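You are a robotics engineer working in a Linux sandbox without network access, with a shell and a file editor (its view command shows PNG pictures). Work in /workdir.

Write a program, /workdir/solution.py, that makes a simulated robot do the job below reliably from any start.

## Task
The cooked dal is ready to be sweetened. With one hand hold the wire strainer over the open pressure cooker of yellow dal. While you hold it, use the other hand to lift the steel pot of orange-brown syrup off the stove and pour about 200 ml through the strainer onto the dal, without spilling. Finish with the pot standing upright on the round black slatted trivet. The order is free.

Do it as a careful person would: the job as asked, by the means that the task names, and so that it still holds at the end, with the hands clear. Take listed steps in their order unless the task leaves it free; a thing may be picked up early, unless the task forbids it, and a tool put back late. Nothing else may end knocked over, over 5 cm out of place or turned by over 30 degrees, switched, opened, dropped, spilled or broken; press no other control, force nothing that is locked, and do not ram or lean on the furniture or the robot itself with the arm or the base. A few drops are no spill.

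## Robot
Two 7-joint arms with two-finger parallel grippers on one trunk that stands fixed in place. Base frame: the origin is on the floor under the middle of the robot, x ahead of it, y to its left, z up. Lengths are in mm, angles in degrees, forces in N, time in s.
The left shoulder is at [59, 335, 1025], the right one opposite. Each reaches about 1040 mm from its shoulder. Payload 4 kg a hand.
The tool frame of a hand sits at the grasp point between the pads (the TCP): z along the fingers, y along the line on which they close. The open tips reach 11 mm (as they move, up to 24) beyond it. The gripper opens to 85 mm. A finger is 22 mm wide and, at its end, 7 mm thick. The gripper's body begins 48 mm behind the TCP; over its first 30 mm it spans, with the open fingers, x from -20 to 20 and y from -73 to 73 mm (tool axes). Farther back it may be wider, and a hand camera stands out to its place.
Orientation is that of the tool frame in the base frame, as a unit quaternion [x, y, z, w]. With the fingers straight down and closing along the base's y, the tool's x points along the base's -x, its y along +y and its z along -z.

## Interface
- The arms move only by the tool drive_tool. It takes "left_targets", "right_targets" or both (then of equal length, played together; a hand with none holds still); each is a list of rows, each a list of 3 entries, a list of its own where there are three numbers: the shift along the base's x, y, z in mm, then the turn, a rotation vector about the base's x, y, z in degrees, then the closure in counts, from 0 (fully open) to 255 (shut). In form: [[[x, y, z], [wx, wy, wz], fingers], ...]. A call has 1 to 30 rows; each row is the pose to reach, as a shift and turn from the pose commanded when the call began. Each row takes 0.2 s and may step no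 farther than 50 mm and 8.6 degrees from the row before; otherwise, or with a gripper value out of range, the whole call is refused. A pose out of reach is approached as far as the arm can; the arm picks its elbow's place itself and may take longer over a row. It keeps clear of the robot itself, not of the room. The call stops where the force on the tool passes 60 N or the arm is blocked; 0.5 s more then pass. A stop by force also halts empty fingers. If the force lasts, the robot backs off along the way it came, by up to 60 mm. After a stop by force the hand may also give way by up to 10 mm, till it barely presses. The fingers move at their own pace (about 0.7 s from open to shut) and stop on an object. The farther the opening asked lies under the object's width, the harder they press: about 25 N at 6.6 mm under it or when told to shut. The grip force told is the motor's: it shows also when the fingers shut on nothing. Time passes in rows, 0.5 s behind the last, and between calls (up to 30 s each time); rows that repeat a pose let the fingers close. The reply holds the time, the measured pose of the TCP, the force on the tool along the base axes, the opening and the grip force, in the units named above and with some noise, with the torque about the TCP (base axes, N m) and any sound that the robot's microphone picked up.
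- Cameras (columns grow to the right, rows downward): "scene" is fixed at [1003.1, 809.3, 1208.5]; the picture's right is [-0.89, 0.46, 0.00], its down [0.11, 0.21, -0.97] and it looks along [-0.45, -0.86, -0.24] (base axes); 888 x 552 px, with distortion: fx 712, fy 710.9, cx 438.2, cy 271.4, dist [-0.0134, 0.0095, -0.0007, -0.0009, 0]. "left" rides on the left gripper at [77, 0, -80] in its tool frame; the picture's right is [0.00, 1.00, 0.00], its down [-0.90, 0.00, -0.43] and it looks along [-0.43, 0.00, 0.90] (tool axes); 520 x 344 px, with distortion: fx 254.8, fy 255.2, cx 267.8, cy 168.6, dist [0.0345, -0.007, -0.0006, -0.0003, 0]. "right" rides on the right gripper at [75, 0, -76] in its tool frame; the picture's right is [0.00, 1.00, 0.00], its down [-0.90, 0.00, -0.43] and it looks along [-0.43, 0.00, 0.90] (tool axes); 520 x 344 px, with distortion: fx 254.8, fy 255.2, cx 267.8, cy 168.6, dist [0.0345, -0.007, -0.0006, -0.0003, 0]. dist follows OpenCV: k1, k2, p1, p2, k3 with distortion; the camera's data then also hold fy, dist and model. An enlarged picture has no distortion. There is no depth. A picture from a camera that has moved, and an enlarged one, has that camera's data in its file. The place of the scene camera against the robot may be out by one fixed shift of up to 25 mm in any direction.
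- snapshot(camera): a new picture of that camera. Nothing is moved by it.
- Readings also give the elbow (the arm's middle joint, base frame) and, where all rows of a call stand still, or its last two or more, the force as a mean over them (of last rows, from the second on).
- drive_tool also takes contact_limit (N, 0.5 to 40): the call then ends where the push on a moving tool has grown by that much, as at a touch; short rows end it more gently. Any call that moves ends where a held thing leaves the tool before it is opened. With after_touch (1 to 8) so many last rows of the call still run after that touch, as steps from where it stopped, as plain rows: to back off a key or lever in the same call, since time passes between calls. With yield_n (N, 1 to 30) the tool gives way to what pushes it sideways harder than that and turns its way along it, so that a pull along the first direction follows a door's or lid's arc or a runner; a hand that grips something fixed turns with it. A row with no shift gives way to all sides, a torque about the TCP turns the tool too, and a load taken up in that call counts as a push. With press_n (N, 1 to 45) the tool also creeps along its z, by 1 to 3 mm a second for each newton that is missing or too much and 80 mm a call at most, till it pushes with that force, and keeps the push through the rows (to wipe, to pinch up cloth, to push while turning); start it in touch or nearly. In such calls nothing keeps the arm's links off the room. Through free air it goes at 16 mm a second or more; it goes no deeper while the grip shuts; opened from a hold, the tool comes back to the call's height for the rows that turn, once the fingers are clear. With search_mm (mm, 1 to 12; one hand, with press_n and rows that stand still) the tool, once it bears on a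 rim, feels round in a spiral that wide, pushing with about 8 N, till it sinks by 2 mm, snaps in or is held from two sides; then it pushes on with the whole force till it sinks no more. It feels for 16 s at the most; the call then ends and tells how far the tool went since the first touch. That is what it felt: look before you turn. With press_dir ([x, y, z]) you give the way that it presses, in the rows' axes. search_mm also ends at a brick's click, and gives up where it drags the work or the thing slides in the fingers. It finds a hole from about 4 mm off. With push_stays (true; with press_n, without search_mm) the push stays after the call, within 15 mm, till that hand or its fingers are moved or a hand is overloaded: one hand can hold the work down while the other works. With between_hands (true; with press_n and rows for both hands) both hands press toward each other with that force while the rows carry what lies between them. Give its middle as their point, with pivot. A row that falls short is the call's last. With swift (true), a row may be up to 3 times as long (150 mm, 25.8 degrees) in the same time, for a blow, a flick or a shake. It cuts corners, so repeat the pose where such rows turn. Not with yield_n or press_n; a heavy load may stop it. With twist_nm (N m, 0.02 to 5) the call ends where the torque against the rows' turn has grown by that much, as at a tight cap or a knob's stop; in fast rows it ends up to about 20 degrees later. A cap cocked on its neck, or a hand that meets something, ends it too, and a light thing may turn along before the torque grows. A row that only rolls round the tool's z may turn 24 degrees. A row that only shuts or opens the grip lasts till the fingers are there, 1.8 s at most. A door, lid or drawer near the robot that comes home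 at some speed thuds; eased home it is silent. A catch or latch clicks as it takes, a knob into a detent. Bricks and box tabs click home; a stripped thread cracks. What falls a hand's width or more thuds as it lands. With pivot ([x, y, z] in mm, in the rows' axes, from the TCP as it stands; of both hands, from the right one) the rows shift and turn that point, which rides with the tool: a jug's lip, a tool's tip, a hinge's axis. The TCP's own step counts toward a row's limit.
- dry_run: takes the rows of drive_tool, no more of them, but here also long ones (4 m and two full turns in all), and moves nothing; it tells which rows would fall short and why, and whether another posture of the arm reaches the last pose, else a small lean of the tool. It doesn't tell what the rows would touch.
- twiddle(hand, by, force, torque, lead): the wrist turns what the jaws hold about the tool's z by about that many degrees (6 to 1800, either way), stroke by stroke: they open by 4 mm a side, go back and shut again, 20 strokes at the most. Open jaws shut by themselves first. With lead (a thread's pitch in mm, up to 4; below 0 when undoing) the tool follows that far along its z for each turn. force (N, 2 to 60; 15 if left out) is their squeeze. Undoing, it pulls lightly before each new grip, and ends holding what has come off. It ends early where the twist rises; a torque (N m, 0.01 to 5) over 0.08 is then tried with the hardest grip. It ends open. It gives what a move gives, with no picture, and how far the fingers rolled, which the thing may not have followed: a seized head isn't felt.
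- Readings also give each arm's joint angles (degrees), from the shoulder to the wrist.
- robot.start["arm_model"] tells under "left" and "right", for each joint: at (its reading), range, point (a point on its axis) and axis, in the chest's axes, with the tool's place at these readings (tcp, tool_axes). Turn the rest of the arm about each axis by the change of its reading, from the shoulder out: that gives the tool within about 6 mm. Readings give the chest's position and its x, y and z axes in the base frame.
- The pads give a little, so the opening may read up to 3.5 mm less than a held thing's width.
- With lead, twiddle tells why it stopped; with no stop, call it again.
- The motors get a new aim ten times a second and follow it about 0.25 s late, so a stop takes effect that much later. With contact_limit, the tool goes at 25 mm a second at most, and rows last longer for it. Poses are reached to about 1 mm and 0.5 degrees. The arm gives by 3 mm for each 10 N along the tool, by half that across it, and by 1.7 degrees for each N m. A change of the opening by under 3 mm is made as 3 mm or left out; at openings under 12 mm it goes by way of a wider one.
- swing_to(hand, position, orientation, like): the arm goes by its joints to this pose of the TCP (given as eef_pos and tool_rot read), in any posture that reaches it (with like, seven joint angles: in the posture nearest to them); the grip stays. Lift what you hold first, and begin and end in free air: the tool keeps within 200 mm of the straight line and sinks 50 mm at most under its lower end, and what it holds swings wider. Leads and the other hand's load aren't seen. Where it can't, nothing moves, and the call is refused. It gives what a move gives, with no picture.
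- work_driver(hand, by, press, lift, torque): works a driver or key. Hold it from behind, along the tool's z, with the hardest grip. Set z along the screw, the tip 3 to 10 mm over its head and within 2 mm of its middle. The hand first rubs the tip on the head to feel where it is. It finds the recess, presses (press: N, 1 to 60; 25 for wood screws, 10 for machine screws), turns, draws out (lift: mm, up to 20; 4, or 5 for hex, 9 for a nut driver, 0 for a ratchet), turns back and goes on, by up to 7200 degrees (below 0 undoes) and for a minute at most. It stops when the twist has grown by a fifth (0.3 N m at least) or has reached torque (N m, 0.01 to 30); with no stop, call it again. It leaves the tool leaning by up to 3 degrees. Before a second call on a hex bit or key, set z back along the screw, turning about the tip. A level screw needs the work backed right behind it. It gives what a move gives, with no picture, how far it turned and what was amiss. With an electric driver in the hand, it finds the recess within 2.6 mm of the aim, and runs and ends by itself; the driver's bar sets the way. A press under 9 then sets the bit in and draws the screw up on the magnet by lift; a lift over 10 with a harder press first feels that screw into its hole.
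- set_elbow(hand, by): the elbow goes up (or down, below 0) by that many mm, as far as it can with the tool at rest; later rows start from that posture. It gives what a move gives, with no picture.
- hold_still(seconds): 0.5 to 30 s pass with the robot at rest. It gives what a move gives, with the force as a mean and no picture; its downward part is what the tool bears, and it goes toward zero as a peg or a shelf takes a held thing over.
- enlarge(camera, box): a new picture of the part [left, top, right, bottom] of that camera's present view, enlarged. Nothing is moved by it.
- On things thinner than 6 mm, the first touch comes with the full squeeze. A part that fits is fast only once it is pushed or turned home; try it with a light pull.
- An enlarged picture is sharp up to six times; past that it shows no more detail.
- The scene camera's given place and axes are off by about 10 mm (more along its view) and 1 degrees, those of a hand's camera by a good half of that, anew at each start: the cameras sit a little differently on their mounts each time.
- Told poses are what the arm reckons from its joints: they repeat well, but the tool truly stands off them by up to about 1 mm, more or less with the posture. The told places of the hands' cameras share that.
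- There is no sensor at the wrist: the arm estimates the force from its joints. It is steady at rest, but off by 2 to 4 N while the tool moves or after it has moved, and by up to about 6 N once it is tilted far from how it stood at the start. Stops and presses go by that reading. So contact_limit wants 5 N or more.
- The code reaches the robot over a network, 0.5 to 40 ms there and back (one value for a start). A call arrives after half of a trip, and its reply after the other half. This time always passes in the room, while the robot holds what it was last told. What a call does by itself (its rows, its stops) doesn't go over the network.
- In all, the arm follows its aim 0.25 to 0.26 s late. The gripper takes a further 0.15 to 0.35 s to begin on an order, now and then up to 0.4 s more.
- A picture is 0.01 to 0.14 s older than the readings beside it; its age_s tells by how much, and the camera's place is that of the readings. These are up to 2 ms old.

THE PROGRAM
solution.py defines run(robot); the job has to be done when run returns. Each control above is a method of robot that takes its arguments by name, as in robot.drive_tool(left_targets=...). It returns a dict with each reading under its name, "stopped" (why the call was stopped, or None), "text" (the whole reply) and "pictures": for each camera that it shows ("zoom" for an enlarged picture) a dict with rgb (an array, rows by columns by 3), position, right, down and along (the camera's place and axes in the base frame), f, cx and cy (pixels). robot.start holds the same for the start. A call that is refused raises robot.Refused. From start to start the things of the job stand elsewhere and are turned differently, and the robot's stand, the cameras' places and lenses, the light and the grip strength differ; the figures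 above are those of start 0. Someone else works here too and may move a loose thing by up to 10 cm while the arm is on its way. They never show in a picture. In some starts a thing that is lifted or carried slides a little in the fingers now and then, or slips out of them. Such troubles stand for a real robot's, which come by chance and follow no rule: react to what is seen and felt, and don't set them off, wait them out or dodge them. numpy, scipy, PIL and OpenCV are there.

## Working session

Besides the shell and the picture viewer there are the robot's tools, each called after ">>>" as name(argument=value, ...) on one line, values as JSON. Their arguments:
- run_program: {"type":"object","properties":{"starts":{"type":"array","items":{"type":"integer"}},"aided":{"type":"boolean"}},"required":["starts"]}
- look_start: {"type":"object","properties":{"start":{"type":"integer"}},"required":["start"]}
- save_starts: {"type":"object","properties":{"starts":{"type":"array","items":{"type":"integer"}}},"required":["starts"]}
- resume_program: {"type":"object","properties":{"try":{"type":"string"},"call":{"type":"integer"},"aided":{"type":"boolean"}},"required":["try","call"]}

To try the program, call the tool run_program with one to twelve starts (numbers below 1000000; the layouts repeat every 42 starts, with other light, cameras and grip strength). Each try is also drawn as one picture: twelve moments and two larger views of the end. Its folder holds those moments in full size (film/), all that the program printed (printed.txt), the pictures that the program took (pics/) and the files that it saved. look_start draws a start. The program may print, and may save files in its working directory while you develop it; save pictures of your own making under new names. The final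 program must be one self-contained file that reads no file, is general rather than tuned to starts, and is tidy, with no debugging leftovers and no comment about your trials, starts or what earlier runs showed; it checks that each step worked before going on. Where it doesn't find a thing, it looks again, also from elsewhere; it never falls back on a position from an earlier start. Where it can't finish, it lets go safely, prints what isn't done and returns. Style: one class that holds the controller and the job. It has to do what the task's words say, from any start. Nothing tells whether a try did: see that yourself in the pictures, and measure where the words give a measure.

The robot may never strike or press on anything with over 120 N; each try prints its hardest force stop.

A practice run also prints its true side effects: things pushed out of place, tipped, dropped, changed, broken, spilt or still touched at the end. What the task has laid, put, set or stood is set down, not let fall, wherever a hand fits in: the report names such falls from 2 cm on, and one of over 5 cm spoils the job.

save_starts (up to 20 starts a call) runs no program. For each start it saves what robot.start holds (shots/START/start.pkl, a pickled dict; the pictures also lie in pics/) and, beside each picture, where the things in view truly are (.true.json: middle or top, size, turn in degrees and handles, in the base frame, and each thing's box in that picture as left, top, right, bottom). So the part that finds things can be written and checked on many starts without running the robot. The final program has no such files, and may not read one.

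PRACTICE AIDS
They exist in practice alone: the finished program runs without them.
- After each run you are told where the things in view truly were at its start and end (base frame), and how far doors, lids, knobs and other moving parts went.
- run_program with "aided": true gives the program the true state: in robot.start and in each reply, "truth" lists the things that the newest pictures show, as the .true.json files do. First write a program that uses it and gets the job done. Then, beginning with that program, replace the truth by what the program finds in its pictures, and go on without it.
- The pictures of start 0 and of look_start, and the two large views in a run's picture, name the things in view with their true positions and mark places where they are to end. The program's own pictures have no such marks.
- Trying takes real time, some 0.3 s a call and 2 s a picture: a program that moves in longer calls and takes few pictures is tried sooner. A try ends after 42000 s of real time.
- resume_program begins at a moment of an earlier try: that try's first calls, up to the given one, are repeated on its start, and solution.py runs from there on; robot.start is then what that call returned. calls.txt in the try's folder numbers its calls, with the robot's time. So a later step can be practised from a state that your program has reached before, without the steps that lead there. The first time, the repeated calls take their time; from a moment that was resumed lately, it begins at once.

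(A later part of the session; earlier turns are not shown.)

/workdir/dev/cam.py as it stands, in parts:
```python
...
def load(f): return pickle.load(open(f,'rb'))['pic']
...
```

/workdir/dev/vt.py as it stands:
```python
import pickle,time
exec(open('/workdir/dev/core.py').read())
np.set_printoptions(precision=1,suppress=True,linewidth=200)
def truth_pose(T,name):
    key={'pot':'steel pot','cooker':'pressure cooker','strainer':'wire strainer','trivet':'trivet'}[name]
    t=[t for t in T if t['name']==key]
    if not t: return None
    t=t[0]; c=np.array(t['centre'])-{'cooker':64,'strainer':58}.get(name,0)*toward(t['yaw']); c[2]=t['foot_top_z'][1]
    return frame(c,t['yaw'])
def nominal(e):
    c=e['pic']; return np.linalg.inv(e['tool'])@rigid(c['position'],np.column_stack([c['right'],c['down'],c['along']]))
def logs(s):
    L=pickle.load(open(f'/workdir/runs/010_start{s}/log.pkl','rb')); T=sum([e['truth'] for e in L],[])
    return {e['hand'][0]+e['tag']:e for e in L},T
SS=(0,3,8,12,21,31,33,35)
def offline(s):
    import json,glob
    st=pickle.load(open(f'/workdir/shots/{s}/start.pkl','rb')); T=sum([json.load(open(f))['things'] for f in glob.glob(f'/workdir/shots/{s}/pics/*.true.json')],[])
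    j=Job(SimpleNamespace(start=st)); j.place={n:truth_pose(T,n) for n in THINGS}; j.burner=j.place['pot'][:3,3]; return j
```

```bash
cd /workdir && cat dev/head.py
```

```text
"""Strains about 200 ml of syrup from the pot onto the dal and leaves the pot on the trivet.

The left hand holds the strainer. The right hand clamps the pot between base and rim and tilts it
as far as its shape says for the amount. Back on the burner, the syrup's level tells how much was
poured; the pot is then taken by its rim, which leaves its base free, and stood on the trivet.
Things are found by fitting their outlines to the pictures of the hand cameras.
Lengths are in mm and angles in degrees; poses are 4 x 4 matrices in the base frame.
"""
from itertools import product
from types import SimpleNamespace

import cv2
import numpy as np
from numpy.linalg import inv, norm
from scipy.ndimage import gaussian_filter1d, map_coordinates, maximum_filter
from scipy.optimize import brentq
from scipy.spatial.transform import Rotation

WANTED_ML, SHORT_ML = 200.0, 35.0
CLINGING_ML = 20.0  # what the thick syrup still has above the edge when the pot is tilted back
RUN_OFF_S, DRIP_S = 2.5, 2.0
POURS, TROUBLES = 3, 8
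USUAL_WORKTOP = 800.0

POT_RADIUS, POT_HEIGHT, POT_BORE, POT_FLOOR = 90.0, 74.0, 70.7, -72.5
POT_WALL = ((-64.0, -14.0), (69.2, 72.0))  # two heights and the wall's outer radii there
POT_HEEL = (65.8, -72.0)  # radius and height of the base's rounded edge
POT_WEIR = (72.0, -3.0)  # radius and height of the edge that the syrup has to pass
COOKER_RADIUS, COOKER_HEIGHT = 124.0, 116.0
COOKER_HANDLES = ((-152, -28, -50), (278, 28, -8))
STRAINER_RADIUS, STRAINER_HEIGHT = 56.7, 49.0
STRAINER_DIP = 14.0  # it rests either level or with its handle down by this much
TRIVET_RADIUS, TRIVET_HEIGHT = 76.5, 15.0
STOVE_BOX = np.array([[-150.0, -700.0, -300.0], [300.0, 116.0, -115.0]])  # from the rim of the pot on it

# Shift and turn of one row, and the number of rows over which a move gathers and loses speed.
BRISK, CARRY, GENTLE, CREEP = (46.0, 8.0, 2), (26.0, 4.0, 4), (10.0, 2.0, 2), (2.5, 0.6, 1)
LIFTING, TIPPING, POURING = (5.0, 1.0, 2), (14.0, 3.0, 2), (5.0, 0.9, 1)
OPEN, SHUT = 0, 255
OTHER = {"left": "right", "right": "left"}
STAND_OFF, POT_LIFT = 65.0, 48.0
STRAINER_LIFT = 120.0  # enough for it to clear the cooker if it should swing down in the fingers
CLAMP_DROOP = 1.7  # degrees by which the clamped pot hangs down for each mm that it prises the fingers apart
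RIM_SLANTS = ((67, 25, 47), (66, 30, 46), (65, 35, 45), (63, 35, 44), (62, 38, 44), (60, 40, 43))  # firmest first

# For measuring a thing: the radius that is enlarged, and the side, dip, distance, roll and pan of each view.
SIGHTS = {
    "pot": (125, [(-25, 48, 290, 60, -12), (25, 45, 290, 60, 12), (0, 58, 280, -10, 0), (-10, 45, 290, -80, 0)]),
    "strainer": (190, [(0, 85, 300, -10, 0), (60, 62, 300, 20, 0), (-60, 62, 300, -20, 0), (0, 80, 320, 100, 0)]),
}

# Spheres (x, y, z, radius) that cover a hand in its tool frame.
HAND = np.array([
    [0, 0, 0, 20], [0, 30, -50, 30], [0, -30, -50, 30], [0, 0, -90, 42], [0, 0, -135, 44], [0, 0, -180, 48],
    [0, 0, -240, 48], [0, 0, -310, 55], [80, 0, -88, 32], [-45, 0, -110, 26], [55, 22, -178, 32], [55, -22, -178, 32]],
    dtype=float)
KNUCKLES = np.array([[0, 54, -62, 22], [0, -54, -62, 22]], dtype=float)  # they stand out when it is wide open
UP = np.array([0.0, 0.0, 1.0])


# Geometry

def unit(v):
    return v / norm(v, axis=-1, keepdims=True)


def toward(azimuth):
    a = np.radians(azimuth)
    return np.array([np.cos(a), np.sin(a), 0.0])


def bearing(v):
    return np.degrees(np.arctan2(v[1], v[0]))


def wrap(angle):
    return (angle + 180.0) % 360.0 - 180.0


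def angle_between(a, b):
    return np.degrees(np.arctan2(norm(np.cross(a, b)), np.dot(a, b)))


def rigid(position, rotation):
    pose = np.eye(4)
    pose[:3, :3], pose[:3, 3] = rotation, position
    return pose


def frame(position=(0, 0, 0), yaw=0.0, pitch=0.0, roll=0.0):
    """A pose whose x axis heads along yaw and dips by pitch."""
    return rigid(position, Rotation.from_euler("ZYX", [yaw, pitch, roll], degrees=True).as_matrix())


def rotation(vector):
    return Rotation.from_rotvec(vector, degrees=True).as_matrix()


def turn_between(a, b):
    """The rotation vector, in base axes, that takes pose a to pose b."""
    return Rotation.from_matrix(b[:3, :3] @ a[:3, :3].T).as_rotvec(degrees=True)


def swing(a, b):
    """The shortest rotation that takes direction a to direction b."""
    axis = np.cross(a, b)
    return rotation(axis / max(norm(axis), 1e-9) * angle_between(a, b))


def nudge(step):
    return rigid(step[:3], rotation(step[3:]))


def shifted(pose, by):
    return rigid(pose[:3, 3] + by, pose[:3, :3])


def backed(pose, by):
    return shifted(pose, -by * pose[:3, 2])


def apply(pose, points):
    return np.asarray(points, float) @ pose[:3, :3].T + pose[:3, 3]


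def dipped(pose, pivot, angle):
    return pose @ frame(pivot, pitch=angle) @ inv(frame(pivot))


def distance(a, b):
    return norm(a[:3, 3] - b[:3, 3])


def tilt_of(pose):
    return angle_between(pose[:3, 2], UP)


def without_roll(pose):
    return frame(pose[:3, 3], bearing(pose[:3, 0]), angle_between(pose[:3, 0], UP) - 90)


def camera_bearing(tool):
    """The side on which the hand's camera would be if the fingers were swung to point down."""
    return bearing(swing(tool[:3, 2], -UP) @ tool[:3, 0])


def box_gap(points, low, high):
    return norm(np.maximum(np.maximum(low - points, points - high), 0), axis=1)


def drum_gap(points, top, radius):
    beside = np.maximum(norm(points[:, :2] - top[:2], axis=1) - radius, 0)
    return np.hypot(beside, np.maximum(points[:, 2] - top[2], 0))


def spheres_gap(a, b):
    return np.min(norm(a[:, None, :3] - b[None, :, :3], axis=2) - a[:, None, 3] - b[None, :, 3])


def placed(pose, spheres):
    return np.column_stack([apply(pose, spheres[:, :3]), spheres[:, 3]])


def paced(path, pace):
    """One pose a row along a closely spaced path, starting and ending softly."""
    shift, turn, ramp = pace
    steps = [max(distance(a, b) / shift, norm(turn_between(a, b)) / turn, 1e-6) for a, b in zip(path, path[1:])]
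    done = np.r_[0, np.cumsum(steps)]
    count = int(np.ceil(done[-1])) + ramp - 1
    speeds = np.minimum(np.minimum(np.arange(1, count + 1), np.arange(count, 0, -1)), ramp)
    rows = []
    for index in np.interp(np.cumsum(speeds) / speeds.sum() * done[-1], done, np.arange(len(path))):
        i = min(int(index), len(path) - 2)
        a, b, part = path[i], path[i + 1], index - i
        rows.append(rigid(a[:3, 3] + part * (b - a)[:3, 3], rotation(part * turn_between(a, b)) @ a[:3, :3]))
    return rows


# Grips: the tool in a thing's frame, the thing's width there, the closures for coming near it and onto it,
# and the angle by which it may tip in the fingers. The pot's x axis points from the grip to the pouring lip.

def clamp_grip():
    """The hand level, one finger under the pot's base and one across its flange."""
    tool = frame((-60.2, 0, -37.5), pitch=2.0) @ frame(yaw=90, roll=90)
    return SimpleNamespace(tool=tool, width=72.3, ajar=OPEN, near=36, play=8.0)


def rim_grip(steep, lean, depth):
    """The fingers slantwise across the pot's flange and wall, which wedges it against drooping.

    Their lean along the rim brings the wrist nearer to the robot.
    """
    slant = frame(pitch=steep)
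    inward, across, along = slant[:3, 0], slant[:3, 2], np.array([0.0, -1.0, 0.0])
    cos, sin = np.cos(np.radians(lean)), np.sin(np.radians(lean))
    z, x = cos * inward + sin * along, cos * along - sin * inward
    width = 18.5 * across[0] - 4.0 * across[2] + 1.5
    tip = np.array([-POT_RADIUS, 0.0, -1.0]) + depth * inward + (27.0 * sin - 11.0 * cos) * along
    tool = rigid(tip - 24.0 * z + 11.0 * x + across * width / 2, np.column_stack([x, np.cross(z, x), z]))
    return SimpleNamespace(tool=tool, width=16.0, ajar=90, near=185, play=8.0)


def strainer_grip(lean):
    """The fingers on the plate at the handle's root, the camera over the handle."""
    tool = backed(frame((78.0, 0, 0), pitch=lean, roll=180.0), 6.0)
    return SimpleNamespace(tool=tool, width=13.0, ajar=90, near=185, play=20.0)


# Pouring

def pouring_pose(ring, heading, tilt):
    """The pot with its lip just short of the ring's middle and its base a little above the ring."""
    a = np.radians(tilt)
    height = 16.0 + max(20.0 - tilt, 0.0) + POT_HEIGHT * np.cos(a) - 22.0 * np.sin(a)
    return frame(ring - 12.0 * toward(heading) + height * UP, heading, tilt) @ frame((-POT_RADIUS, 0, 0))


def volume_under(level, tilt):
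    """The syrup (ml) in a tilted pot whose axis meets the surface at the given height."""
    x = np.linspace(-POT_BORE, POT_BORE, 201)
    depth = np.maximum(level - POT_FLOOR + x * np.tan(np.radians(tilt)), 0)
    return np.sum(2 * np.sqrt(np.maximum(POT_BORE ** 2 - x ** 2, 0)) * depth) * (x[1] - x[0]) / 1000


def volume_at_tilt(tilt):
    """The most that the pot can hold at a tilt."""
    return volume_under(POT_WEIR[1] - POT_WEIR[0] * np.tan(np.radians(tilt)), tilt)


def tilt_for_volume(volume):
    return brentq(lambda tilt: volume_at_tilt(tilt) - np.clip(volume, 40, volume_at_tilt(1)), 0, 85)


# Outlines: rows of an edge point and the direction from its bright to its dark side

def arc(radius, start=0.0, end=360.0, height=0.0, outward=1.0, spacing=5.0):
    count = max(2, int(np.radians(end - start) * radius / spacing))
    out = np.array([toward(start + (end - start) * (i + 0.5) / count) for i in range(count)])
    return np.hstack([radius * out + height * UP, outward * out])


def bar(start, end, half_width, height=0.0, spacing=5.0):
    start, end = np.array([*start, height]), np.array([*end, height])
    count = max(2, int(norm(end - start) / spacing))
    middle = start + np.outer((np.arange(count) + 0.5) / count, end - start)
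    side = np.tile(np.cross(UP, unit(end - start)), (count, 1))
    return np.vstack([np.hstack([middle + half_width * s, s]) for s in (side, -side)])


def wires(*corners):
    """A bent wire and its mirror image."""
    return np.vstack([bar((a[0], s * a[1]), (b[0], s * b[1]), 1.75, -1.0)
                      for a, b in zip(corners, corners[1:]) for s in (1, -1)])


def slat(offset):
    half = np.sqrt(TRIVET_RADIUS ** 2 - offset ** 2) - 16
    return bar((-half, offset), (half, offset), 4.0, spacing=9.0)


# A thing's frame lies in the middle of its round top, with x along its handle or slats.
HANDLE = wires((103, 5.7), (131, 13.5), (185, 14.7), (194, 5))
THINGS = {
    "pot": SimpleNamespace(
        height=220.0, hue=(15, 40), turns=0, rim=arc(POT_RADIUS + 0.7, height=-0.5, spacing=3.0),
        detail=arc(73.2, height=-5.0, outward=-1.0)),
    "cooker": SimpleNamespace(
        height=COOKER_HEIGHT, hue=(40, 70), turns=360, rim=arc(102.8, height=-2.0, outward=-1.0),
        detail=np.vstack([arc(122.3, a - 10, a + 10) for a in range(30, 360, 60)]
                         + [arc(115.0, a - 13, a + 13, -1.0) for a in range(60, 360, 60)]
                         + [arc(124.0, -7, 7, -5.0, spacing=2.0), bar((150, 0), (255, 0), 14.0, -14.0)])),
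    "strainer": SimpleNamespace(
        height=STRAINER_HEIGHT, hue=None, turns=360, rim=arc(STRAINER_RADIUS, 10, 350, -0.5),
        detail=np.vstack([bar((60, 0), (87, 0), 6.5), HANDLE, wires((-60, 11.5), (-77, 9.7))])),
    "trivet": SimpleNamespace(
        height=TRIVET_HEIGHT, hue=None, turns=180, rim=arc(TRIVET_RADIUS + 0.4),
        detail=np.vstack([slat(18.5 * k) for k in range(-3, 4)])),
}
BODIES = {
    "pot": np.array([[0, 0, -37, 80]] + [[*70 * toward(a)[:2], -8, 22] for a in range(0, 360, 30)], dtype=float),
    "strainer": np.array([[0, 0, -10, 58], [-65, 0, 0, 16], [130, 0, 0, 18], [180, 0, 0, 18]], dtype=float),
}


def outline_of(name):
    thing = THINGS[name]
    return np.vstack([thing.rim, thing.detail]) if thing.turns else thing.rim


def side_outline(eye):
    """The pot's silhouette for an eye beside it; an upward direction marks an upright edge."""
    facing, wall = bearing(eye), []
    for height, side in product(np.arange(-14.0, -64.0, -2.0), (1, -1)):
        radius = np.interp(height, *POT_WALL)
        azimuth = facing + side * np.degrees(np.arccos(radius / norm(eye[:2])))
        wall.append([*(radius * toward(azimuth) + height * UP), *UP])
    return np.vstack([wall, arc(POT_RADIUS, facing - 80, facing + 80, -0.8),
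                      arc(POT_HEEL[0], facing - 45, facing + 45, POT_HEEL[1], spacing=3.0)])


# Pictures

def make_view(picture, tool):
    """A picture with what the fits need; steel stands out best from food and worktop in blue."""
    rgb = np.asarray(picture["rgb"])
    grey = rgb[..., 2].astype(np.float32)
    return SimpleNamespace(
        tool=tool, rgb=rgb, grey=grey, slope=np.gradient(cv2.GaussianBlur(grey, (0, 0), 1.0))[::-1],
        focal=np.array([picture["f"], picture.get("fy", picture["f"])]),
        centre=np.array([picture["cx"], picture["cy"]]), dist=np.array(picture.get("dist", np.zeros(5))))


def project(view, camera, points):
    """Pixel positions of points; those far off the camera's axis land outside the picture."""
    local = (points - camera[:3, 3]) @ camera[:3, :3]
    flat = np.clip(local[..., :2] / np.maximum(local[..., 2:], 1.0), -1.5, 1.5)
    x, y = flat[..., 0], flat[..., 1]
    k1, k2, p1, p2, k3 = view.dist
    r2 = x * x + y * y
    gain = 1 + r2 * (k1 + r2 * (k2 + r2 * k3))
    x, y = x * gain + 2 * p1 * x * y + p2 * (r2 + 2 * x * x), y * gain + p1 * (r2 + 2 * y * y) + 2 * p2 * x * y
    return np.stack([x, y], axis=-1) * view.focal + view.centre


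def in_picture(view, pixels):
    return ((pixels >= 3) & (pixels < np.array(view.grey.shape[::-1]) - 4)).all(axis=-1)


def sample(image, pixels):
    return map_coordinates(image, [pixels[..., 1], pixels[..., 0]], order=1, mode="nearest")


def projected_edges(view, camera, pose, outline):
    """Where an outline lies in a picture, its bright-to-dark directions there, and the pixels per mm."""
    points, normals = apply(pose, outline[:, :3]), outline[:, 3:] @ pose[:3, :3].T
    pixels = project(view, camera, points)
    along = project(view, camera, points + np.cross(pose[:3, 2], normals) + outline[:, 5:] * normals) - pixels
    across = np.column_stack([along[:, 1], -along[:, 0]]) + 1e-9
    side = np.sum(across * (project(view, camera, points + normals) - pixels), axis=1)
    zoom = view.focal[0] / np.median(norm(points - camera[:3, 3], axis=1))
    return pixels, unit(across) * np.where(side < 0, -1, 1)[:, None], zoom


def snap_to_edges(view, camera, pose, outline, reach, signed):
    """Finds the strongest edge within reach of each point of an outline."""
    pixels, normals, zoom = projected_edges(view, camera, pose, outline)
    reach = max(2.0, reach * zoom)
    steps = np.arange(-reach, reach + 0.1, 0.2)
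    profile = sample(view.grey, pixels[:, None] + steps[:, None] * normals[:, None])
    slope = -gaussian_filter1d(profile, 4.0, order=1, mode="nearest") / 0.2
    slope = slope if signed else np.abs(slope)
    peaks = np.where(slope == maximum_filter(slope, (1, 5)), slope, 0)
    best = np.argmax(peaks * (1 - 0.3 * (steps / reach) ** 2), axis=1)
    strength = peaks[np.arange(len(best)), best]
    shown = in_picture(view, pixels)
    good = shown & (strength > 2.5) & (np.abs(steps[best]) < reach - 0.5)
    return SimpleNamespace(good=good, shown=shown.sum(), at=(pixels + steps[best, None] * normals)[good], zoom=zoom,
                           normals=normals[good], weights=strength[good] / (strength[good] + 8.0))


def fit(views, mount, pose, outline, spread, mount_spread=(), reaches=(6, 3, 2), signed=True):
    """Moves a thing's pose, and the camera's mount if it has a spread, till the outline lies on edges.

    A spread tells by how much each of three shifts and three turns may be off. An outline that is
    not signed may be dark on either side.
    Returns the pose, the mount and the least share of the outline that any view shows on an edge.
    """
    spreads = np.r_[spread, mount_spread]

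    def moved(terms):
        step = terms * spreads
        return pose @ nudge(step[:6]), mount @ nudge(step[6:]) if len(mount_spread) else mount

    def misses(terms):
        thing, on_tool = moved(terms)
        points = apply(thing, outline[:, :3])
        return [np.sum((project(view, view.tool @ on_tool, points[e.good]) - e.at) * e.normals, axis=1) / e.zoom
                for view, e in zip(views, edges)]

    terms = np.zeros(len(spreads))
    for reach in reaches:
        thing, on_tool = moved(terms)
        edges = [snap_to_edges(view, view.tool @ on_tool, thing, outline, reach, signed) for view in views]
        weights = np.concatenate([e.weights for e in edges]) * 20 / len(outline)
        for _ in range(4):
            miss = np.concatenate(misses(terms))
            slopes = np.array([(np.concatenate(misses(terms + 1e-3 * d)) - miss) / 1e-3 for d in np.eye(len(terms))])
            trusted = slopes * weights / (1 + (miss / (0.3 * reach)) ** 2)
            terms -= np.linalg.solve(trusted @ slopes.T + np.eye(len(terms)), trusted @ miss + terms)
    share = min(np.sum(np.abs(m) < 1.5) / max(e.shown, len(outline) / 4) for m, e in zip(misses(terms), edges))
    return (*moved(terms), share)


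def refit(view, mount, name, pose, outline, spread, reaches, pivot=(0, 0, 0)):
    """Fits a thing's pose, turning it about a pivot; returns it with a grade up to 1.

    A pot that is seen from the side is fitted by its silhouette, which chance edges match more often.
    """
    eye = apply(inv(pose), (view.tool @ mount)[:3, 3])
    beside = name == "pot" and eye[2] < 0
    outline = (side_outline(eye) if beside else outline) - (*pivot, 0, 0, 0)
    pose, _, share = fit([view], mount, pose @ frame(pivot), outline, spread, reaches=reaches, signed=not beside)
    return pose @ inv(frame(pivot)), 2.5 * share - 1.5 if beside else share


def round_things(view, camera, rim, around, half):
    """Likely middles of level rims within half of a place and near its height, best first."""
    cell, sizes = 2.5, np.arange(0.84, 1.17, 0.02)
    ticks = np.arange(-half - 130, half + 130.1, cell)
    grid = around + np.stack(np.meshgrid(ticks, ticks, [0.0], indexing="ij"), axis=-1)[:, :, 0]
    pixels = project(view, camera, grid)
    blur = max(0.5, 0.4 * cell * view.focal[0] / norm(around - camera[:3, 3]))
    top_view = cv2.GaussianBlur(sample(cv2.GaussianBlur(view.grey, (0, 0), blur), pixels), (0, 0), 0.8)
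    slope = -np.stack(np.gradient(top_view)) * in_picture(view, pixels)
    field = (slope / (norm(slope, axis=0) + 4.0)).astype(np.float32)
    scores = []
    for size in sizes:
        cells = np.rint(rim[:, :2] * size / cell).astype(int)
        edge = np.abs(cells).max()
        kernel = np.zeros((2 * edge + 1, 2 * edge + 1, 2), np.float32)
        np.add.at(kernel, tuple((cells + edge).T), rim[:, 3:5] / len(rim))
        scores.append(sum(cv2.filter2D(field[k], -1, kernel[..., k], borderType=cv2.BORDER_CONSTANT) for k in (0, 1)))
    best = np.max(scores, axis=0) * (np.abs(grid - around).max(axis=-1) <= half)
    size = sizes[np.argmax(scores, axis=0)]
    peaks = sorted(map(tuple, np.argwhere((best == maximum_filter(best, 15)) & (best > 0.2))), key=lambda p: -best[p])
    return [camera[:3, 3] + (grid[p] - camera[:3, 3]) / size[p] for p in peaks[:6]]


def agreement(view, camera, pose, outline):
    """How well a picture shows an outline, from -1 to 1; parts out of view count as nothing."""
    pixels, normals, _ = projected_edges(view, camera, pose, outline)
    slope = np.column_stack([sample(s, pixels) for s in view.slope])
    return np.mean(-np.sum(slope * normals, axis=1) / (norm(slope, axis=1) + 2.0) * in_picture(view, pixels))


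def share_of_hue(view, camera, pose, hue):
    """The share of a vessel's mouth that shows a strong colour within the given hues."""
    pixels = project(view, camera, apply(pose, np.vstack([arc(r)[:, :3] for r in (15, 35, 55)])))
    colour = np.column_stack([sample(view.rgb[..., k].astype(np.float32), pixels) for k in range(3)])
    h, s, _ = cv2.cvtColor(colour[None] / 255, cv2.COLOR_RGB2HSV)[0].T
    return np.mean((h > hue[0]) & (h < hue[1]) & (s > 0.3) & in_picture(view, pixels))


def detect(view, mount, name, around, half):
    """The pose of a thing that stands within half of a place, or None. A wide search goes by colour too."""
    thing, camera, best, best_score = THINGS[name], view.tool @ mount, None, 0.4
    for place in round_things(view, camera, thing.rim, around, half):
        level = fit([view], mount, frame(place), thing.rim, (10, 10, 20, 0, 0, 0), reaches=(4,))[0]
        if half > 200 and thing.hue and share_of_hue(view, camera, level, thing.hue) < 0.5:
            continue
        for dip in (0.0, STRAINER_DIP) if name == "strainer" else (0.0,):
            pose = level
            if thing.turns:
                turned = [level @ frame(yaw=yaw, pitch=dip) for yaw in np.arange(0, thing.turns, 2.0)]
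                pose = max(turned, key=lambda p: agreement(view, camera, p, thing.detail))
                pose = fit([view], mount, pose, outline_of(name), (10, 10, 20, 0, 0, 5), reaches=(4, 3, 2))[0]
            score = min(agreement(view, camera, pose, part) for part in (thing.rim, thing.detail))
            if score > best_score:
                best, best_score = pose, score
    return best


def syrup_level(views, mount, pots):
    """The height in the pot's frame at which the surface, seen on the far wall, meets its axis; or None."""
    levels, steps = np.arange(-12.0, -95.0, -0.2), []
    for view, pot in zip(views, pots):
        camera = view.tool @ mount
        away = bearing(-apply(inv(pot), camera[:3, 3]))
        wall = arc(POT_BORE, away - 85, away + 85, spacing=0.7)[:, :3]
        wall[:, 2] = -(wall @ pot[2, :3]) / pot[2, 2]
        lines = wall + levels[:, None, None] * UP
        pixels = project(view, camera, apply(pot, lines))
        shade = sample(np.log(view.rgb[..., :2].astype(np.float32).sum(axis=-1) + 10), pixels)
        slope = -gaussian_filter1d(shade, 3, axis=0, order=1, mode="nearest") / 0.2
        on_wall = (lines[..., 2] > POT_FLOOR + 2) & (lines[..., 2] < -10)
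        steps.append(np.mean(slope * on_wall * in_picture(view, pixels), axis=1))
    step = np.mean(steps, axis=0)
    return levels[np.argmax(step)] if step.max() > 0.012 else None
```

```bash
cd /workdir && cat dev/hooks.py dev/r9.py dev/mock.py dev/mk.py dev/ed.py dev/tr.sh
```

```text
# ---------------- dev hooks (not part of the final program)
import sys, random, pickle, time, base64, zlib, traceback
np.set_printoptions(precision=1, suppress=True, linewidth=200)
KEY={'pot':'steel pot','cooker':'pressure cooker','strainer':'wire strainer','trivet':'trivet'}
LOG=open('log.txt','w')
GRADE=[0,np.eye(4)]; _refit=refit
def refit(*a,**k):
    p,g=_refit(*a,**k); GRADE[:]=g,p; return p,g
class Stop(BaseException): pass
class Proxy:
    def __init__(s, robot, start, n=0, limit=3600):
        s.r=robot; s.start=start; s.Refused=robot.Refused; s.n=n; s.t0=time.time(); s.limit=limit; s.truth={}; s.last=None; s.trace=open('trace.txt','w')
        for t in start.get('truth') or []: s.truth[t['name']]=t
    def __getattr__(s,name):
        f=getattr(s.r,name)
        def call(**k):
            if time.time()-s.t0>s.limit: raise Stop('watchdog')
            t=time.time(); r=f(**k); s.n+=1; s.last=r
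            for x in r.get('truth') or []: s.truth[x['name']]=x
            h='left' if 'left_targets' in k or k.get('camera')=='left' or k.get('hand')=='left' else 'right'
            st=[x.name for x in traceback.extract_stack()[:-1] if x.name not in('run','<module>')][-5:]
            s.trace.write(f"{s.n} {name[:5]} {h[0]} {'>'.join(st)} n{len(k.get(h+'_targets',[]))} t{r.get('clock',0):.1f} real{time.time()-t:.1f} p{np.array(r.get(h+'_eef_pos',[0]))} q{np.round(r.get(h+'_joint angles',[0])).astype(int)} w{r.get(h+'_gripper_width')} g{r.get(h+'_grasp_force')} F{np.array(r.get(h+'_force',[0]))} {r.get('stopped') or ''}\n"); s.trace.flush()
            return r
        return call
class Dev(Job):
    def true(s,name):
        t=s.robot.truth.get(KEY[name])
        if not t: return None
        c=np.array(t['centre'])-{'cooker':64,'strainer':58}.get(name,0)*toward(t['yaw']); c[2]=t['foot_top_z'][1]
        return frame(c,t['yaw']),t['tilt']
    def report(s,tag,*names):
        o=f'[{s.robot.n} t{s.readings["clock"]:.0f} r{time.time()-s.robot.t0:.0f}] {tag}'
        for n in names:
            p=s.pose_of(n) if n in s.held else s.place.get(n); t=s.true(n)
            if p is None: continue
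            o+=f' | {n[:4]} '+(f'{p[:3,3]} yaw {bearing(p[:3,0]):.0f} tilt {tilt_of(p):.1f}' if t is None else f'err {p[:3,3]-t[0][:3,3]} yaw {wrap(bearing(p[:3,0])-bearing(t[0][:3,0])) if THINGS[n].turns==360 else 0:.0f} tilt {tilt_of(p):.1f}/{t[1]}')
        LOG.write(o+'\n'); LOG.flush()
    def look(s,hand,*a):
        v=Job.look(s,hand,*a); st=[x.name for x in traceback.extract_stack()[:-1]][-2:]
        pickle.dump(dict(pic=list(s.robot.last['pictures'].values())[0],tool=v.tool,hand=hand,mount=s.mount[hand],truth=list(s.robot.truth.values()),place=s.place,held=s.held,hand_of=s.hand_of,where=st,width=s.readings[hand+'_gripper_width']),open(f'v{s.robot.n:03d}_{hand[0]}_{st[-1]}.pkl','wb'))
        return v
    def stands_still(s,view,hand,name,*a):
        r=Job.stands_still(s,view,hand,name,*a); s.report(f'still {r} {GRADE[0]:.2f}',name); return r
    def check_seat(s,name):
        old=s.held[name]; v=Job.check_seat(s,name); d=inv(old)@s.held[name]
        s.report(f'seat q{GRADE[0]:.2f} slip{np.array(s.slippage(name))} {norm(d[:3,3]):.1f}mm {turn_between(np.eye(4),d)[:2]} w{s.readings[s.hand_of[name]+"_gripper_width"]} g{s.readings[s.hand_of[name]+"_grasp_force"]:.0f}',name); return v
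    def calibrate(s,name,*a):
        v=Job.calibrate(s,name,*a); s.report('cal',name); return v
    def find(s,name): Job.find(s,name); s.report('find',name)
    def gauge(s):
        Job.gauge(s); s.report(f'gauge {s.left_ml:.0f}')
    def plan_pour(s):
        Job.plan_pour(s); s.report(f'plan heading {s.plan.heading} handle {s.plan.handle}')
    def check_pot_on_trivet(s):
        try: Job.check_pot_on_trivet(s)
        finally: s.report(f'ontrivet {GRADE[0]:.2f} {GRADE[1][:3,3]-s.place["trivet"][:3,3]} tilt {tilt_of(GRADE[1]):.1f}','pot','trivet')
    def keep_trying(s,task,times):
        def t():
            try: task()
            except (RuntimeError,s.robot.Refused) as e:
                s.report('TROUBLE '+'>'.join(x.name for x in traceback.extract_tb(e.__traceback__)[2:])+' '+str(e)[:150]); raise
        return Job.keep_trying(s,t,times)
    def mark(s,tag):
        d={k:v for k,v in s.__dict__.items() if k!='robot'}; d['readings']={k:v for k,v in s.readings.items() if k!='pictures'}
        st=dict(s.robot.start); st['pictures']={k:{**p,'rgb':p['rgb']*0} for k,p in st['pictures'].items()}
        pickle.dump((d,st,s.robot.n),open(f'mark_{tag}.pkl','wb')); s.report('MARK '+tag)
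def make(robot,limit=3600):
    if 'STATE' in globals():
        d,st,n=pickle.loads(zlib.decompress(base64.b64decode(STATE))); j=Dev.__new__(Dev); j.__dict__.update(d); j.robot=Proxy(robot,st,n,limit); return j
    return Dev(Proxy(robot,robot.start,0,limit))
def steps(j,*names):
    try:
        for n in names:
            (getattr(j,n) if isinstance(n,str) else (lambda:n(j)))(); j.mark(n if isinstance(n,str) else n.__name__)
    except (Exception,Stop): print(traceback.format_exc()[-900:]); j.mark('fail')
def marked(cls,*names):
    for n in names:
        def f(s,*a,_f=getattr(cls,n),_n=n):
            r=_f(s,*a); s.mark(f'{s.robot.n:03d}_{_n}'); return r
        f.__name__=n; setattr(cls,n,f)
marked(Dev,'survey','take_strainer','clamp_pot','line_up','pour','return_strainer','return_pot','pinch_pot','set_pot_down')
def dry(s):
    s.check_seats()
    s.move("right", s.tool_for("pot", pouring_pose(s.plan.ring, s.plan.heading, 0)), CARRY)
    s.check_seats(); base=s.tool('right'); s.weak=s.readings['right_grasp_force']<27
    rows=[s.tool_for('pot',pouring_pose(s.plan.ring,s.plan.heading,t)) for t in range(4,45,4)]
    r=s.robot.dry_run(right_targets=[[(p-base)[:3,3].tolist(),turn_between(base,p).tolist(),255] for p in rows]); s.report('dry '+r['text'][:150].replace('\n',' '))
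    s.gauged, s.pours = False, s.pours + 1
Dev.pour=dry
_g=Dev.gauge
def g2(s):
    _g(s)
    if s.pours: s.left_ml-=200
Dev.gauge=g2
_l=Dev.lift_off
def l2(s,name,*a):
    if name=='pot' and s.pours and s.weak: raise Stop('weak hand: no wedge with a full pot')
    _l(s,name,*a)
Dev.lift_off=l2
def run(robot):
    j=make(robot,2400); steps(j,'run')
# kinematic robot (pseudo-inverse) + truth-based perception
exec(open('/workdir/dev/vt.py').read())
import sys,traceback
class Ref(Exception): pass
def rod(a,t):
    K=np.array([[0,-a[2],a[1]],[a[2],0,-a[0]],[-a[1],a[0],0]]); return np.eye(3)+np.sin(t)*K+(1-np.cos(t))*K@K
def FK(m,q,chest):
    R=np.eye(3); t=np.array(chest,float); pts=[]; axs=[]
    for a,p,at,x in zip(m['axis'],m['point'],m['at'],q):
        pts.append(R@p+t); axs.append(R@a); r=rod(a,np.radians(x-at)); t=t+R@(p-r@p); R=R@r
    return rigid(R@m['tcp']+t,Rotation.from_matrix(R@m['tool_axes'].T).as_matrix()),np.array(pts),np.array(axs)
class Mock:
    Refused=Ref
    def __init__(s,start):
        s.start=start; s.r=dict(start); s.t=0; s.log=[]; s.j=None; s.chest=start['chest position']
        s.m={h:{k:np.array(v,float) for k,v in start['arm_model'][h].items()} for h in OTHER}
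        s.q={h:np.array(start[h+'_joint angles'],float) for h in OTHER}; s.stat={}
    def fk(s,h,q=None): return FK(s.m[h],s.q[h] if q is None else q,s.chest)
    def ik(s,h,q,goal,n=3,lam=1e-4):
        lo,hi=s.m[h]['range'].T
        for _ in range(n):
            T,pts,ax=s.fk(h,q); J=np.vstack([np.cross(ax,T[:3,3]-pts).T/1000,ax.T]); e=np.r_[(goal-T)[:3,3]/1000,np.radians(turn_between(T,goal))]
            free=np.ones(7)
            for _ in range(3):
                d=np.degrees((J*free).T@np.linalg.solve((J*free)@(J*free).T+lam*np.eye(6),e)); bad=((q+d>hi)&(d>0))|((q+d<lo)&(d<0))
                if not bad.any(): break
                free[bad]=0
            q=np.clip(q+d*min(1,20/max(np.abs(d).max(),1e-9)),lo,hi)
        return q
    def out(s):
        for h in OTHER:
            T,pts,_=s.fk(h); s.r[h+'_eef_pos']=T[:3,3]; s.r[h+'_tool_rot']=Rotation.from_matrix(T[:3,:3]).as_quat(); s.r[h+'_elbow']=pts[3]; s.r[h+'_joint angles']=s.q[h].copy()
        s.r['stopped']=None; s.r['clock']=s.t; return dict(s.r)
    def body(s,h):
        T,p,_=s.fk(h); j=s.j
        arm=np.vstack([placed(T,HAND),*([*(p[3]+t*(p[5]-p[3])),48] for t in (0,.25,.5,.75)),*([*(p[1]+t*(p[3]-p[1])),48] for t in (.5,.75))])
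        load=[placed(T@j.held[n],BODIES[n]) for n in j.held if j.hand_of[n]==h]
        return arm,load
    def note(s,h,step):
        j=s.j; T,p,ax=s.fk(h); q=s.q[h]; lo,hi=s.m[h]['range'].T
        st=[x.name for x in traceback.extract_stack() if x.name in STEPS]; key=(st[-1] if st else '-',h[0]); d=s.stat.setdefault(key,{})
        def mn(k,v,tag=''):
            if k not in d or v<d[k][0]: d[k]=(v,tag,q.round().astype(int).tolist())
        lim=np.minimum(q-lo,hi-q); mn('lim',lim.min(),f'J{lim.argmin()+1}')
        a,la=s.body(h); b,lb=s.body(OTHER[h]); mn('arms',spheres_gap(a,b))
        if la or lb: mn('load',min([spheres_gap(x,b) for x in la]+[spheres_gap(x,a) for x in lb]))
        mn('room',s.room.room_gap(a[1:]))
        if 'pot' not in j.held and key[0] not in('clamp_pot','pinch_pot','return_pot','set_pot_down'): mn('pot',np.min(drum_gap(a[:,:3],j.place.get('pot',s.room.place['pot'])[:3,3],90)-a[:,3]))
        if j.has_pot(h):
            S,E,W=p[1],p[3],p[5]; z=T[:3,2]; w=6.5 if j.pours else 9
            items=[(1.1636,S+100*unit(E-S)),(1.1636,S+328*unit(E-S)),(.93,E+75*unit(W-E)),(.678,E+272*unit(W-E)),(.678,W+45*z),(.5,W+135*z),(.9,W+217*z),(.1,apply(T,[77,0,-80])),(w/9.81,(T@j.held['pot'])[:3,3])]
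            mn('-tq',-abs(sum(np.cross(c-S,[0,0,-9.81*k])@ax[1] for k,c in items))/1000); mn('-step',-step)
    def drive_tool(s,left_targets=None,right_targets=None,contact_limit=None):
        h='left' if left_targets else 'right'; rows=left_targets or right_targets; j=s.j
        assert len(rows)<=30
        P=np.array([[0,0,0]]+[r[0] for r in rows],float); R=Rotation.from_rotvec(np.array([[0,0,0]]+[r[1] for r in rows],float),degrees=True)
        st=norm(np.diff(P,axis=0),axis=1); an=np.degrees((R[1:]*R[:-1].inv()).magnitude())
        if st.max()>50 or an.max()>8.6: raise Ref(f'step {st.max()} {an.max()}')
        base=s.fk(h)[0] if not getattr(s,'more',0) else s.cmd
        for p,r in zip(P[1:],R[1:]):
            g=rigid(base[:3,3]+p,r.as_matrix()@base[:3,:3]); q0=s.q[h]; s.q[h]=s.ik(h,q0,g); s.note(h,np.abs(s.q[h]-q0).max())
            if distance(s.fk(h)[0],g)>15: break
        c=rows[-1][2]; w=85*(1-c/255)
        if c==255: w=j.grip['pot'].width if 'pot' in j.grip and j.hand_of['pot']==h else 13
        s.r[h+'_gripper_width']=w; s.t+=(np.maximum(st/25,0.2).sum() if contact_limit else 0.2*len(rows))+0.5
        if s.verbose: print('   ',h[0],'>'.join(x.name for x in traceback.extract_stack()[-6:-2]),len(rows),s.fk(h)[0][:3,3].round(),s.q[h].round())
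        return s.out()
    def hold_still(s,seconds): s.t+=seconds; return s.out()
    def set_elbow(s,hand,by):
        T,p,_=s.fk(hand); goal=p[3,2]+by; lo,hi=s.m[hand]['range'].T
        for _ in range(150):
            T1,p,ax=s.fk(hand); J=np.vstack([np.cross(ax,T1[:3,3]-p).T/1000,ax.T]); n=np.linalg.svd(J)[2][-1]
            q=max((s.ik(hand,s.q[hand]+k*2*n,T,1) for k in (1,-1)),key=lambda q:np.sign(by)*s.fk(hand,q)[1][3,2]); z=s.fk(hand,q)[1][3,2]
            if (z-p[3,2])*by<=0 or (p[3,2]-goal)*by>0 or (np.minimum(q-lo,hi-q)<1).any(): break
            s.q[hand]=q
        s.t+=2
        if s.verbose: print('    elbow',s.q[hand].round())
        return s.out()
    def swing_to(s,hand,position,orientation,like):
        g=rigid(position,Rotation.from_quat(orientation).as_matrix()); q0=s.q[hand]; q1=s.ik(hand,np.array(like,float),g,40)
        if distance(s.fk(hand,q1)[0],g)>2: raise Ref('swing')
        for t in np.linspace(0,1,15): s.q[hand]=q0+t*(q1-q0); s.note(hand,0)
        s.t+=3
        if s.verbose: print('    swing',s.q[hand].round())
        return s.out()
STEPS=('survey','take_strainer','clamp_pot','line_up','pour','return_strainer','return_pot','gauge','pinch_pot','set_pot_down')
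def mock(n,verbose=False,edit=None):
    j=room=offline(n)
    if edit: edit(room)
    truth=dict(j.place); st=j.robot.start; m=Mock(st); m.room=room; m.verbose=verbose; j=Job(m); m.j=j; g=globals()
    g['detect']=lambda view,mount,name,around,half: j.place.get(name,truth[name])
    g['refit']=lambda view,mount,name,pose,*a:(pose,1.0); g['fit']=lambda views,mount,pose,*a,**k:(pose,mount,1.0)
    g['syrup_level']=lambda *a: -41.3 if not j.pours else -54.0
    g['print']=lambda *a,**k: None if str(a[0]).startswith('Poured') else sys.stdout.write(' '.join(map(str,a))+'\n')
    j.look=lambda hand,*a: SimpleNamespace(tool=j.tool(hand))
    j.run(); o=[]
    LIM={'lim':8,'arms':25,'load':15,'room':2,'pot':25,'-tq':-33.8,'-step':-11}
    for k,d in m.stat.items():
        for w,(v,tag,q) in d.items():
            if v<LIM[w]: o.append(f'{k[0]}/{k[1]}:{w}{tag}={v:.1f}'+(str(q) if verbose else ''))
    print(n,round(m.t),j.hand_of['pot'][0],j.plan and f'h{j.plan.heading}/{j.plan.handle}',*o)
    return j,m
if __name__=='__main__':
    a=sys.argv[1:]; v='v' in a
    for n in (range(40) if 'all' in a else map(int,[x for x in a if x!='v'])): mock(n,v)
# usage: mk.py main.py [mark.pkl]; core.py = head.py + job.py
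import sys,base64,zlib,pickle
core=open('/workdir/dev/head.py').read()+open('/workdir/dev/job.py').read(); open('/workdir/dev/core.py','w').write(core)
if len(sys.argv)>1:
    if sys.argv[1]=='final': s=core+'\n\ndef run(robot):\n    Job(robot).run()\n'
    else:
        s=core+open('/workdir/dev/hooks.py').read()
        if len(sys.argv)>2:
            b=open(sys.argv[2],'rb').read(); s+=f'STATE={base64.b64encode(zlib.compress(b))!r}\n'; print('resume at call',pickle.loads(b)[2])
        s+=open(sys.argv[1]).read()
    compile(s,'s','exec'); open('/workdir/solution.py','w').write(s)
class Ed:
    def __init__(s,p): s.p='/workdir/dev/'+p; s.s=open(s.p).read()
    def rep(s,a,b):
        assert s.s.count(a)==1,(a,s.s.count(a)); s.s=s.s.replace(a,b); return s
    def between(s,a,b,new):
        assert s.s.count(a)==1,(a,s.s.count(a)); i=s.s.index(a); k=s.s.index(b,i); s.s=s.s[:i]+new+s.s[k:]; return s
    def save(s): open(s.p,'w').write(s.s)
#!/bin/bash
# tr.sh run from to [hand]: compact trace
awk -v a=$2 -v b=$3 -v h=${4:-.} '$1>=a && $1<=b && ($2=="drive"||$2=="set_e"||$2=="swing") && $3~h' runs/$1/trace.txt | sed -E 's/ drive / /; s/>drive//; s/ [a-z0-9_<>]*>([a-z_]+>[a-z_]+>[a-z_]+) / \1 /; s/stopped in row/ST/; s/; the commanded.*//; s/\((right|left) hand\): the arm was//; s/ +/ /g; s/\.[0-9]( |\])/\1/g; s/pass_by>move/pm/; s/\[ /[/g' | cut -c1-170
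```

```bash
cd /workdir && python3 dev/mk.py && (time python3 dev/mock.py 13 v 2>&1 | head -40); python3 - <<'E'
import pickle,glob,os
import numpy as np
for n in range(42):
    p=f'shots/{n}/start.pkl'
    if os.path.exists(p):
        s=pickle.load(open(p,'rb'))
        print(n,np.round(s['left_joint angles']).astype(int),np.round(s['left_eef_pos']).astype(int),np.round(s['right_joint angles']).astype(int),np.round(s['right_eef_pos']).astype(int))
E
```

```text
    l stand_back>travel>pass_by>move 15 [ 450.  430. 1130.] [114. -24. 104.  79.  24.  95.  68.]
    elbow [154. -12. 169.  78.   2.  91.  91.]
    r survey>search>pass_by>move 23 [ 498. -241. 1213.] [10.  7. -2. 71.  0. 85.  0.]
    r gauge>calibrate>pass_by>move 12 [ 686.  -11. 1149.] [  51.   32.   17.   63.   33.   55. -117.]
    r gauge>calibrate>pass_by>move 8 [ 780.  -64. 1152.] [-17.  40. -51.  76.  18.  15. -43.]
    elbow [ 12.  30.   2.  78. -68.  28.  21.]
    r gauge>calibrate>pass_by>move 9 [ 791.  -58. 1146.] [ 27.  35.  19.  58. -25.  43.  27.]
    r gauge>calibrate>pass_by>move 10 [ 789.  -78. 1147.] [ 13.  33.  -1.  62. -21.  39.  95.]
    r survey>find>pass_by>move 14 [ 500. -305. 1185.] [32.  9. 37. 74. -7. 86.  7.]
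    r stand_back>travel>pass_by>move 5 [ 447. -439. 1130.] [ 18.  14.  45.  79. -10.  92.  11.]
    l search>rise>pass_by>move 2 [ 450.  430. 1130.] [154. -12. 169.  78.   2.  91.  91.]
    swing [-15.  12.  -0.  77.   0.  91.  -0.]
    l survey>search>pass_by>move 6 [ 503.  242. 1214.] [  1.   8. -12.  69.   2.  87.  -2.]
    l survey>calibrate>pass_by>move 6 [ 460.  145. 1047.] [ 11.   6. -18. 103.   8.  52. -20.]
    l survey>calibrate>pass_by>move 6 [ 402.   58. 1005.] [  51.   23.  -21.  105.   53.   74. -112.]
    l survey>calibrate>pass_by>move 12 [ 492.  263. 1004.] [-66.  59. -93. 104.  27.  54.  36.]
    elbow [-17.  21.   3. 105. -48.  69. 107.]
    l survey>calibrate>pass_by>move 10 [ 519.  186. 1070.] [  3.  21.  -6.  78. -15.  78. 120.]
    l rise>lift_to>pass_by>move 2 [ 519.  186. 1090.] [  3.  21.  -6.  75. -15.  81. 119.]
    l survey>find>pass_by>move 17 [ 587.  323. 1074.] [17. 12. 20. 93. -7. 50.  6.]
    l take>lift_to>pass_by>move 2 [ 587.  323. 1090.] [17. 12. 20. 91. -7. 52.  5.]
    l take_strainer>take>pass_by>move 14 [ 525.   94. 1090.] [33. 34.  2. 52.  8. 99. 60.]
    l sweeten>take_strainer>take>move 10 [525.  94. 919.] [33. 38.  1. 76.  8. 71. 56.]
    l sweeten>take_strainer>take>move 3 [525.  97. 899.] [32. 39.  1. 78.  8. 68. 55.]
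    l sweeten>take_strainer>take>feel_toward 6 [525. 105. 855.] [32. 42.  2. 82.  9. 61. 55.]
    l keep_trying>sweeten>take_strainer>take 4 [525. 105. 855.] [32. 42.  2. 82.  9. 61. 55.]
    l keep_trying>sweeten>take_strainer>lift_off 6 [525. 105. 880.] [32. 40.  1. 81.  8. 65. 56.]
    swing [ 19.  31.  28. 111.   8. -49.  71.]
    l make_way>lift_to>pass_by>move 11 [ 525.  105. 1069.] [32. 33.  1. 58.  8. 94. 60.]
    l make_way>travel>pass_by>move 30 [ 527.  180. 1069.] [ 26.  32.  24.  61. -17.  98. -28.]
    l make_way>travel>pass_by>move 21 [ 529.  231. 1069.] [ 32.  24.  42.  78. -26.  84. -90.]
    r clamp_pot>take>pass_by>move 9 [ 795.  -13. 1090.] [ 52.  47.  31.  92. -35. -39.  94.]
    r sweeten>clamp_pot>take>move 8 [795. -13. 984.] [ 50.  58.  28.  93. -34. -50.  87.]
    r sweeten>clamp_pot>take>move 4 [814. -11. 983.] [ 49.  60.  28.  89. -34. -47.  88.]
    r sweeten>clamp_pot>take>feel_toward 6 [859.  -6. 981.] [ 46.  63.  28.  79. -35. -42.  89.]
    r keep_trying>sweeten>clamp_pot>take 4 [859.  -6. 981.] [ 46.  63.  28.  79. -35. -42.  89.]
    r keep_trying>sweeten>clamp_pot>lift_off 6 [ 859.   -6. 1006.] [ 46.  61.  29.  80. -35. -40.  91.]
    l make_way>travel>pass_by>move 4 [ 529.  211. 1069.] [ 34.  24.  41.  78. -26.  83. -93.]
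    r stand_back>carry_over>pass_by>move 4 [ 859.   -6. 1029.] [ 46.  58.  29.  80. -35. -38.  92.]
    r stand_back>carry_over>pass_by>move 15 [ 642. -229. 1030.] [ 10.  43.  30. 130.  44. -94.  68.]
0 [ -8  10 -32  83   5  89 156] [ 410  209 1125] [ 31   7  -4  69   0 104 146] [ 352 -132 1210]
1 [ 79  -4  47  77   3 106 150] [ 318  200 1223] [  7  19 -31  72  10  92 143] [ 442 -126 1125]
2 [-24  15 -57  82  12  90 147] [ 412  204 1125] [ 38  10   0  77   0  93 142] [ 366  -88 1145]
3 [  4  18 -33  74  10  91 145] [ 438  141 1125] [-32  12 -62  77  11  97 152] [ 398 -230 1170]
4 [ 28  -1   1  79   0 103 153] [ 323  193 1205] [-13  14 -45  74  10  96 149] [ 418 -193 1157]
5 [-11  13 -43  76   9  94 150] [ 418  191 1150] [  3  18 -35  74  10  91 144] [ 438 -140 1125]
6 [ 11   0   2  79   0 101 171] [ 365  280 1195] [ 30  24  -7  56   3 100 144] [ 456  -61 1156]
7 [ -2   8 -23  84   3  88 159] [ 404  219 1125] [ 30   4  -2  78   0  98 148] [ 345 -151 1181]
8 [ 29   2  -1  75   0 103 150] [ 335  170 1209] [ 33   5   0  79   0  96 147] [ 350 -137 1168]
9 [ 16   2 -16  81   1  97 149] [ 338  164 1173] [ 35  10  -3  69   1 100 142] [ 364  -94 1186]
10 [-31   9 -55  76   7  98 157] [ 392  241 1179] [ 21  21 -18  66   6  93 143] [ 451  -89 1125]
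11 [-43   8 -64  81   7  96 160] [ 383  255 1165] [ 31   8  -4  67   1 105 144] [ 356 -122 1213]
12 [-28  19 -69  81  18  92 142] [ 414  200 1126] [ 36  10  -1  68   0 102 142] [ 364  -96 1194]
13 [128 -34  71  91  32 100 126] [ 386  250 1125] [  7  18 -30  73   9  91 145] [ 440 -134 1125]
14 [-46  21 -88  82  21  96 141] [ 392  241 1147] [ 26  25 -16  53   7 102 141] [ 456  -58 1165]
15 [ 28   2  -3  79   0  99 149] [ 341  160 1182] [ 33  13  -8  63   2 104 139] [ 368  -80 1204]
16 [ 32   4   0  75   0 101 148] [ 344  152 1197] [ 37  10  -1  73   0  97 142] [ 365  -91 1167]
17 [ 33  -1   6  74   0 107 153] [ 322  195 1227] [  0  17 -36  76  10  91 146] [ 433 -155 1124]
18 [-12  17 -49  78  13  91 144] [ 426  174 1125] [ 28   6  -7  80   1  94 145] [ 354 -127 1154]
19 [-28  19 -68  81  18  92 141] [ 415  198 1125] [  0  17 -36  75  10  91 145] [ 435 -149 1125]
20 [ 32  10  -7  72   1  98 142] [ 363   99 1174] [-40  22 -84  80  22  97 139] [ 401 -226 1148]
21 [ 42  -2  15  76   1 106 153] [ 318  201 1224] [ 40  13   0  68   0  99 140] [ 370  -67 1173]
22 [ 26  -2   1  73   0 109 155] [ 313  209 1240] [ 36  10  -2  71   0  99 142] [ 365  -92 1177]
23 [ 35   0   7  78   0 102 152] [ 328  183 1202] [ 28   6  -6  70   1 104 146] [ 351 -137 1210]
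24 [  1  11 -25  81   4  89 154] [ 417  194 1125] [ 32  13 -10  72   2  96 138] [ 368  -73 1159]
25 [ -6   5 -23  74   2 100 163] [ 391  243 1193] [ 40  14   0  61   0 106 140] [ 370  -71 1207]
26 [ 24   1  -6  81   0  98 150] [ 334  173 1182] [ 14  20 -24  70   8  92 144] [ 446 -111 1126]
27 [ 75  -5  44  80   3 103 149] [ 318  201 1208] [ 18  22 -21  67   8  93 142] [ 451  -92 1125]
28 [ 29   2  -2  78   0 100 150] [ 338  164 1193] [ -7  13 -37  73   8  96 151] [ 418 -191 1164]
29 [  1  14 -30  78   7  90 150] [ 427  170 1126] [ 34   4   2  75   0 100 147] [ 348 -143 1190]
30 [-42  11 -69  78  10  98 155] [ 387  248 1176] [ 35   7   0  76   0  97 145] [ 357 -120 1172]
31 [128 -37  68  92  34 102 123] [ 380  258 1125] [ 22  23 -17  65   6  94 142] [ 454  -77 1124]
32 [-19  13 -49  82  10  90 150] [ 412  204 1125] [ 33   8  -3  66   0 105 144] [ 357 -118 1213]
33 [ -2  15 -35  77   9  90 148] [ 428  168 1125] [ 35  10  -2  66   0 105 143] [ 361 -105 1210]
34 [-12  17 -50  78  13  91 144] [ 426  174 1125] [ 30   4  -3  74   0 102 148] [ 346 -150 1197]
35 [ -6   8 -28  77   4  96 158] [ 405  219 1165] [ 39  12   0  71   0  98 141] [ 368  -82 1169]
36 [ -9  13 -40  80   9  90 150] [ 420  187 1125] [  6  18 -31  73   9  91 144] [ 440 -133 1126]
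37 [-17  15 -51  80  12  90 147] [ 418  193 1125] [ 36   9  -1  77   0  94 143] [ 363  -99 1150]
38 [ 33  -1   6  76   0 105 153] [ 323  192 1216] [ -4  16 -39  77  10  90 147] [ 428 -167 1125]
39 [ 32   0   4  78   0 102 151] [ 330  179 1197] [ 33   7  -3  76   0  97 144] [ 356 -120 1173]
real	0m4.088s
user	0m3.493s
sys	0m0.087s
```

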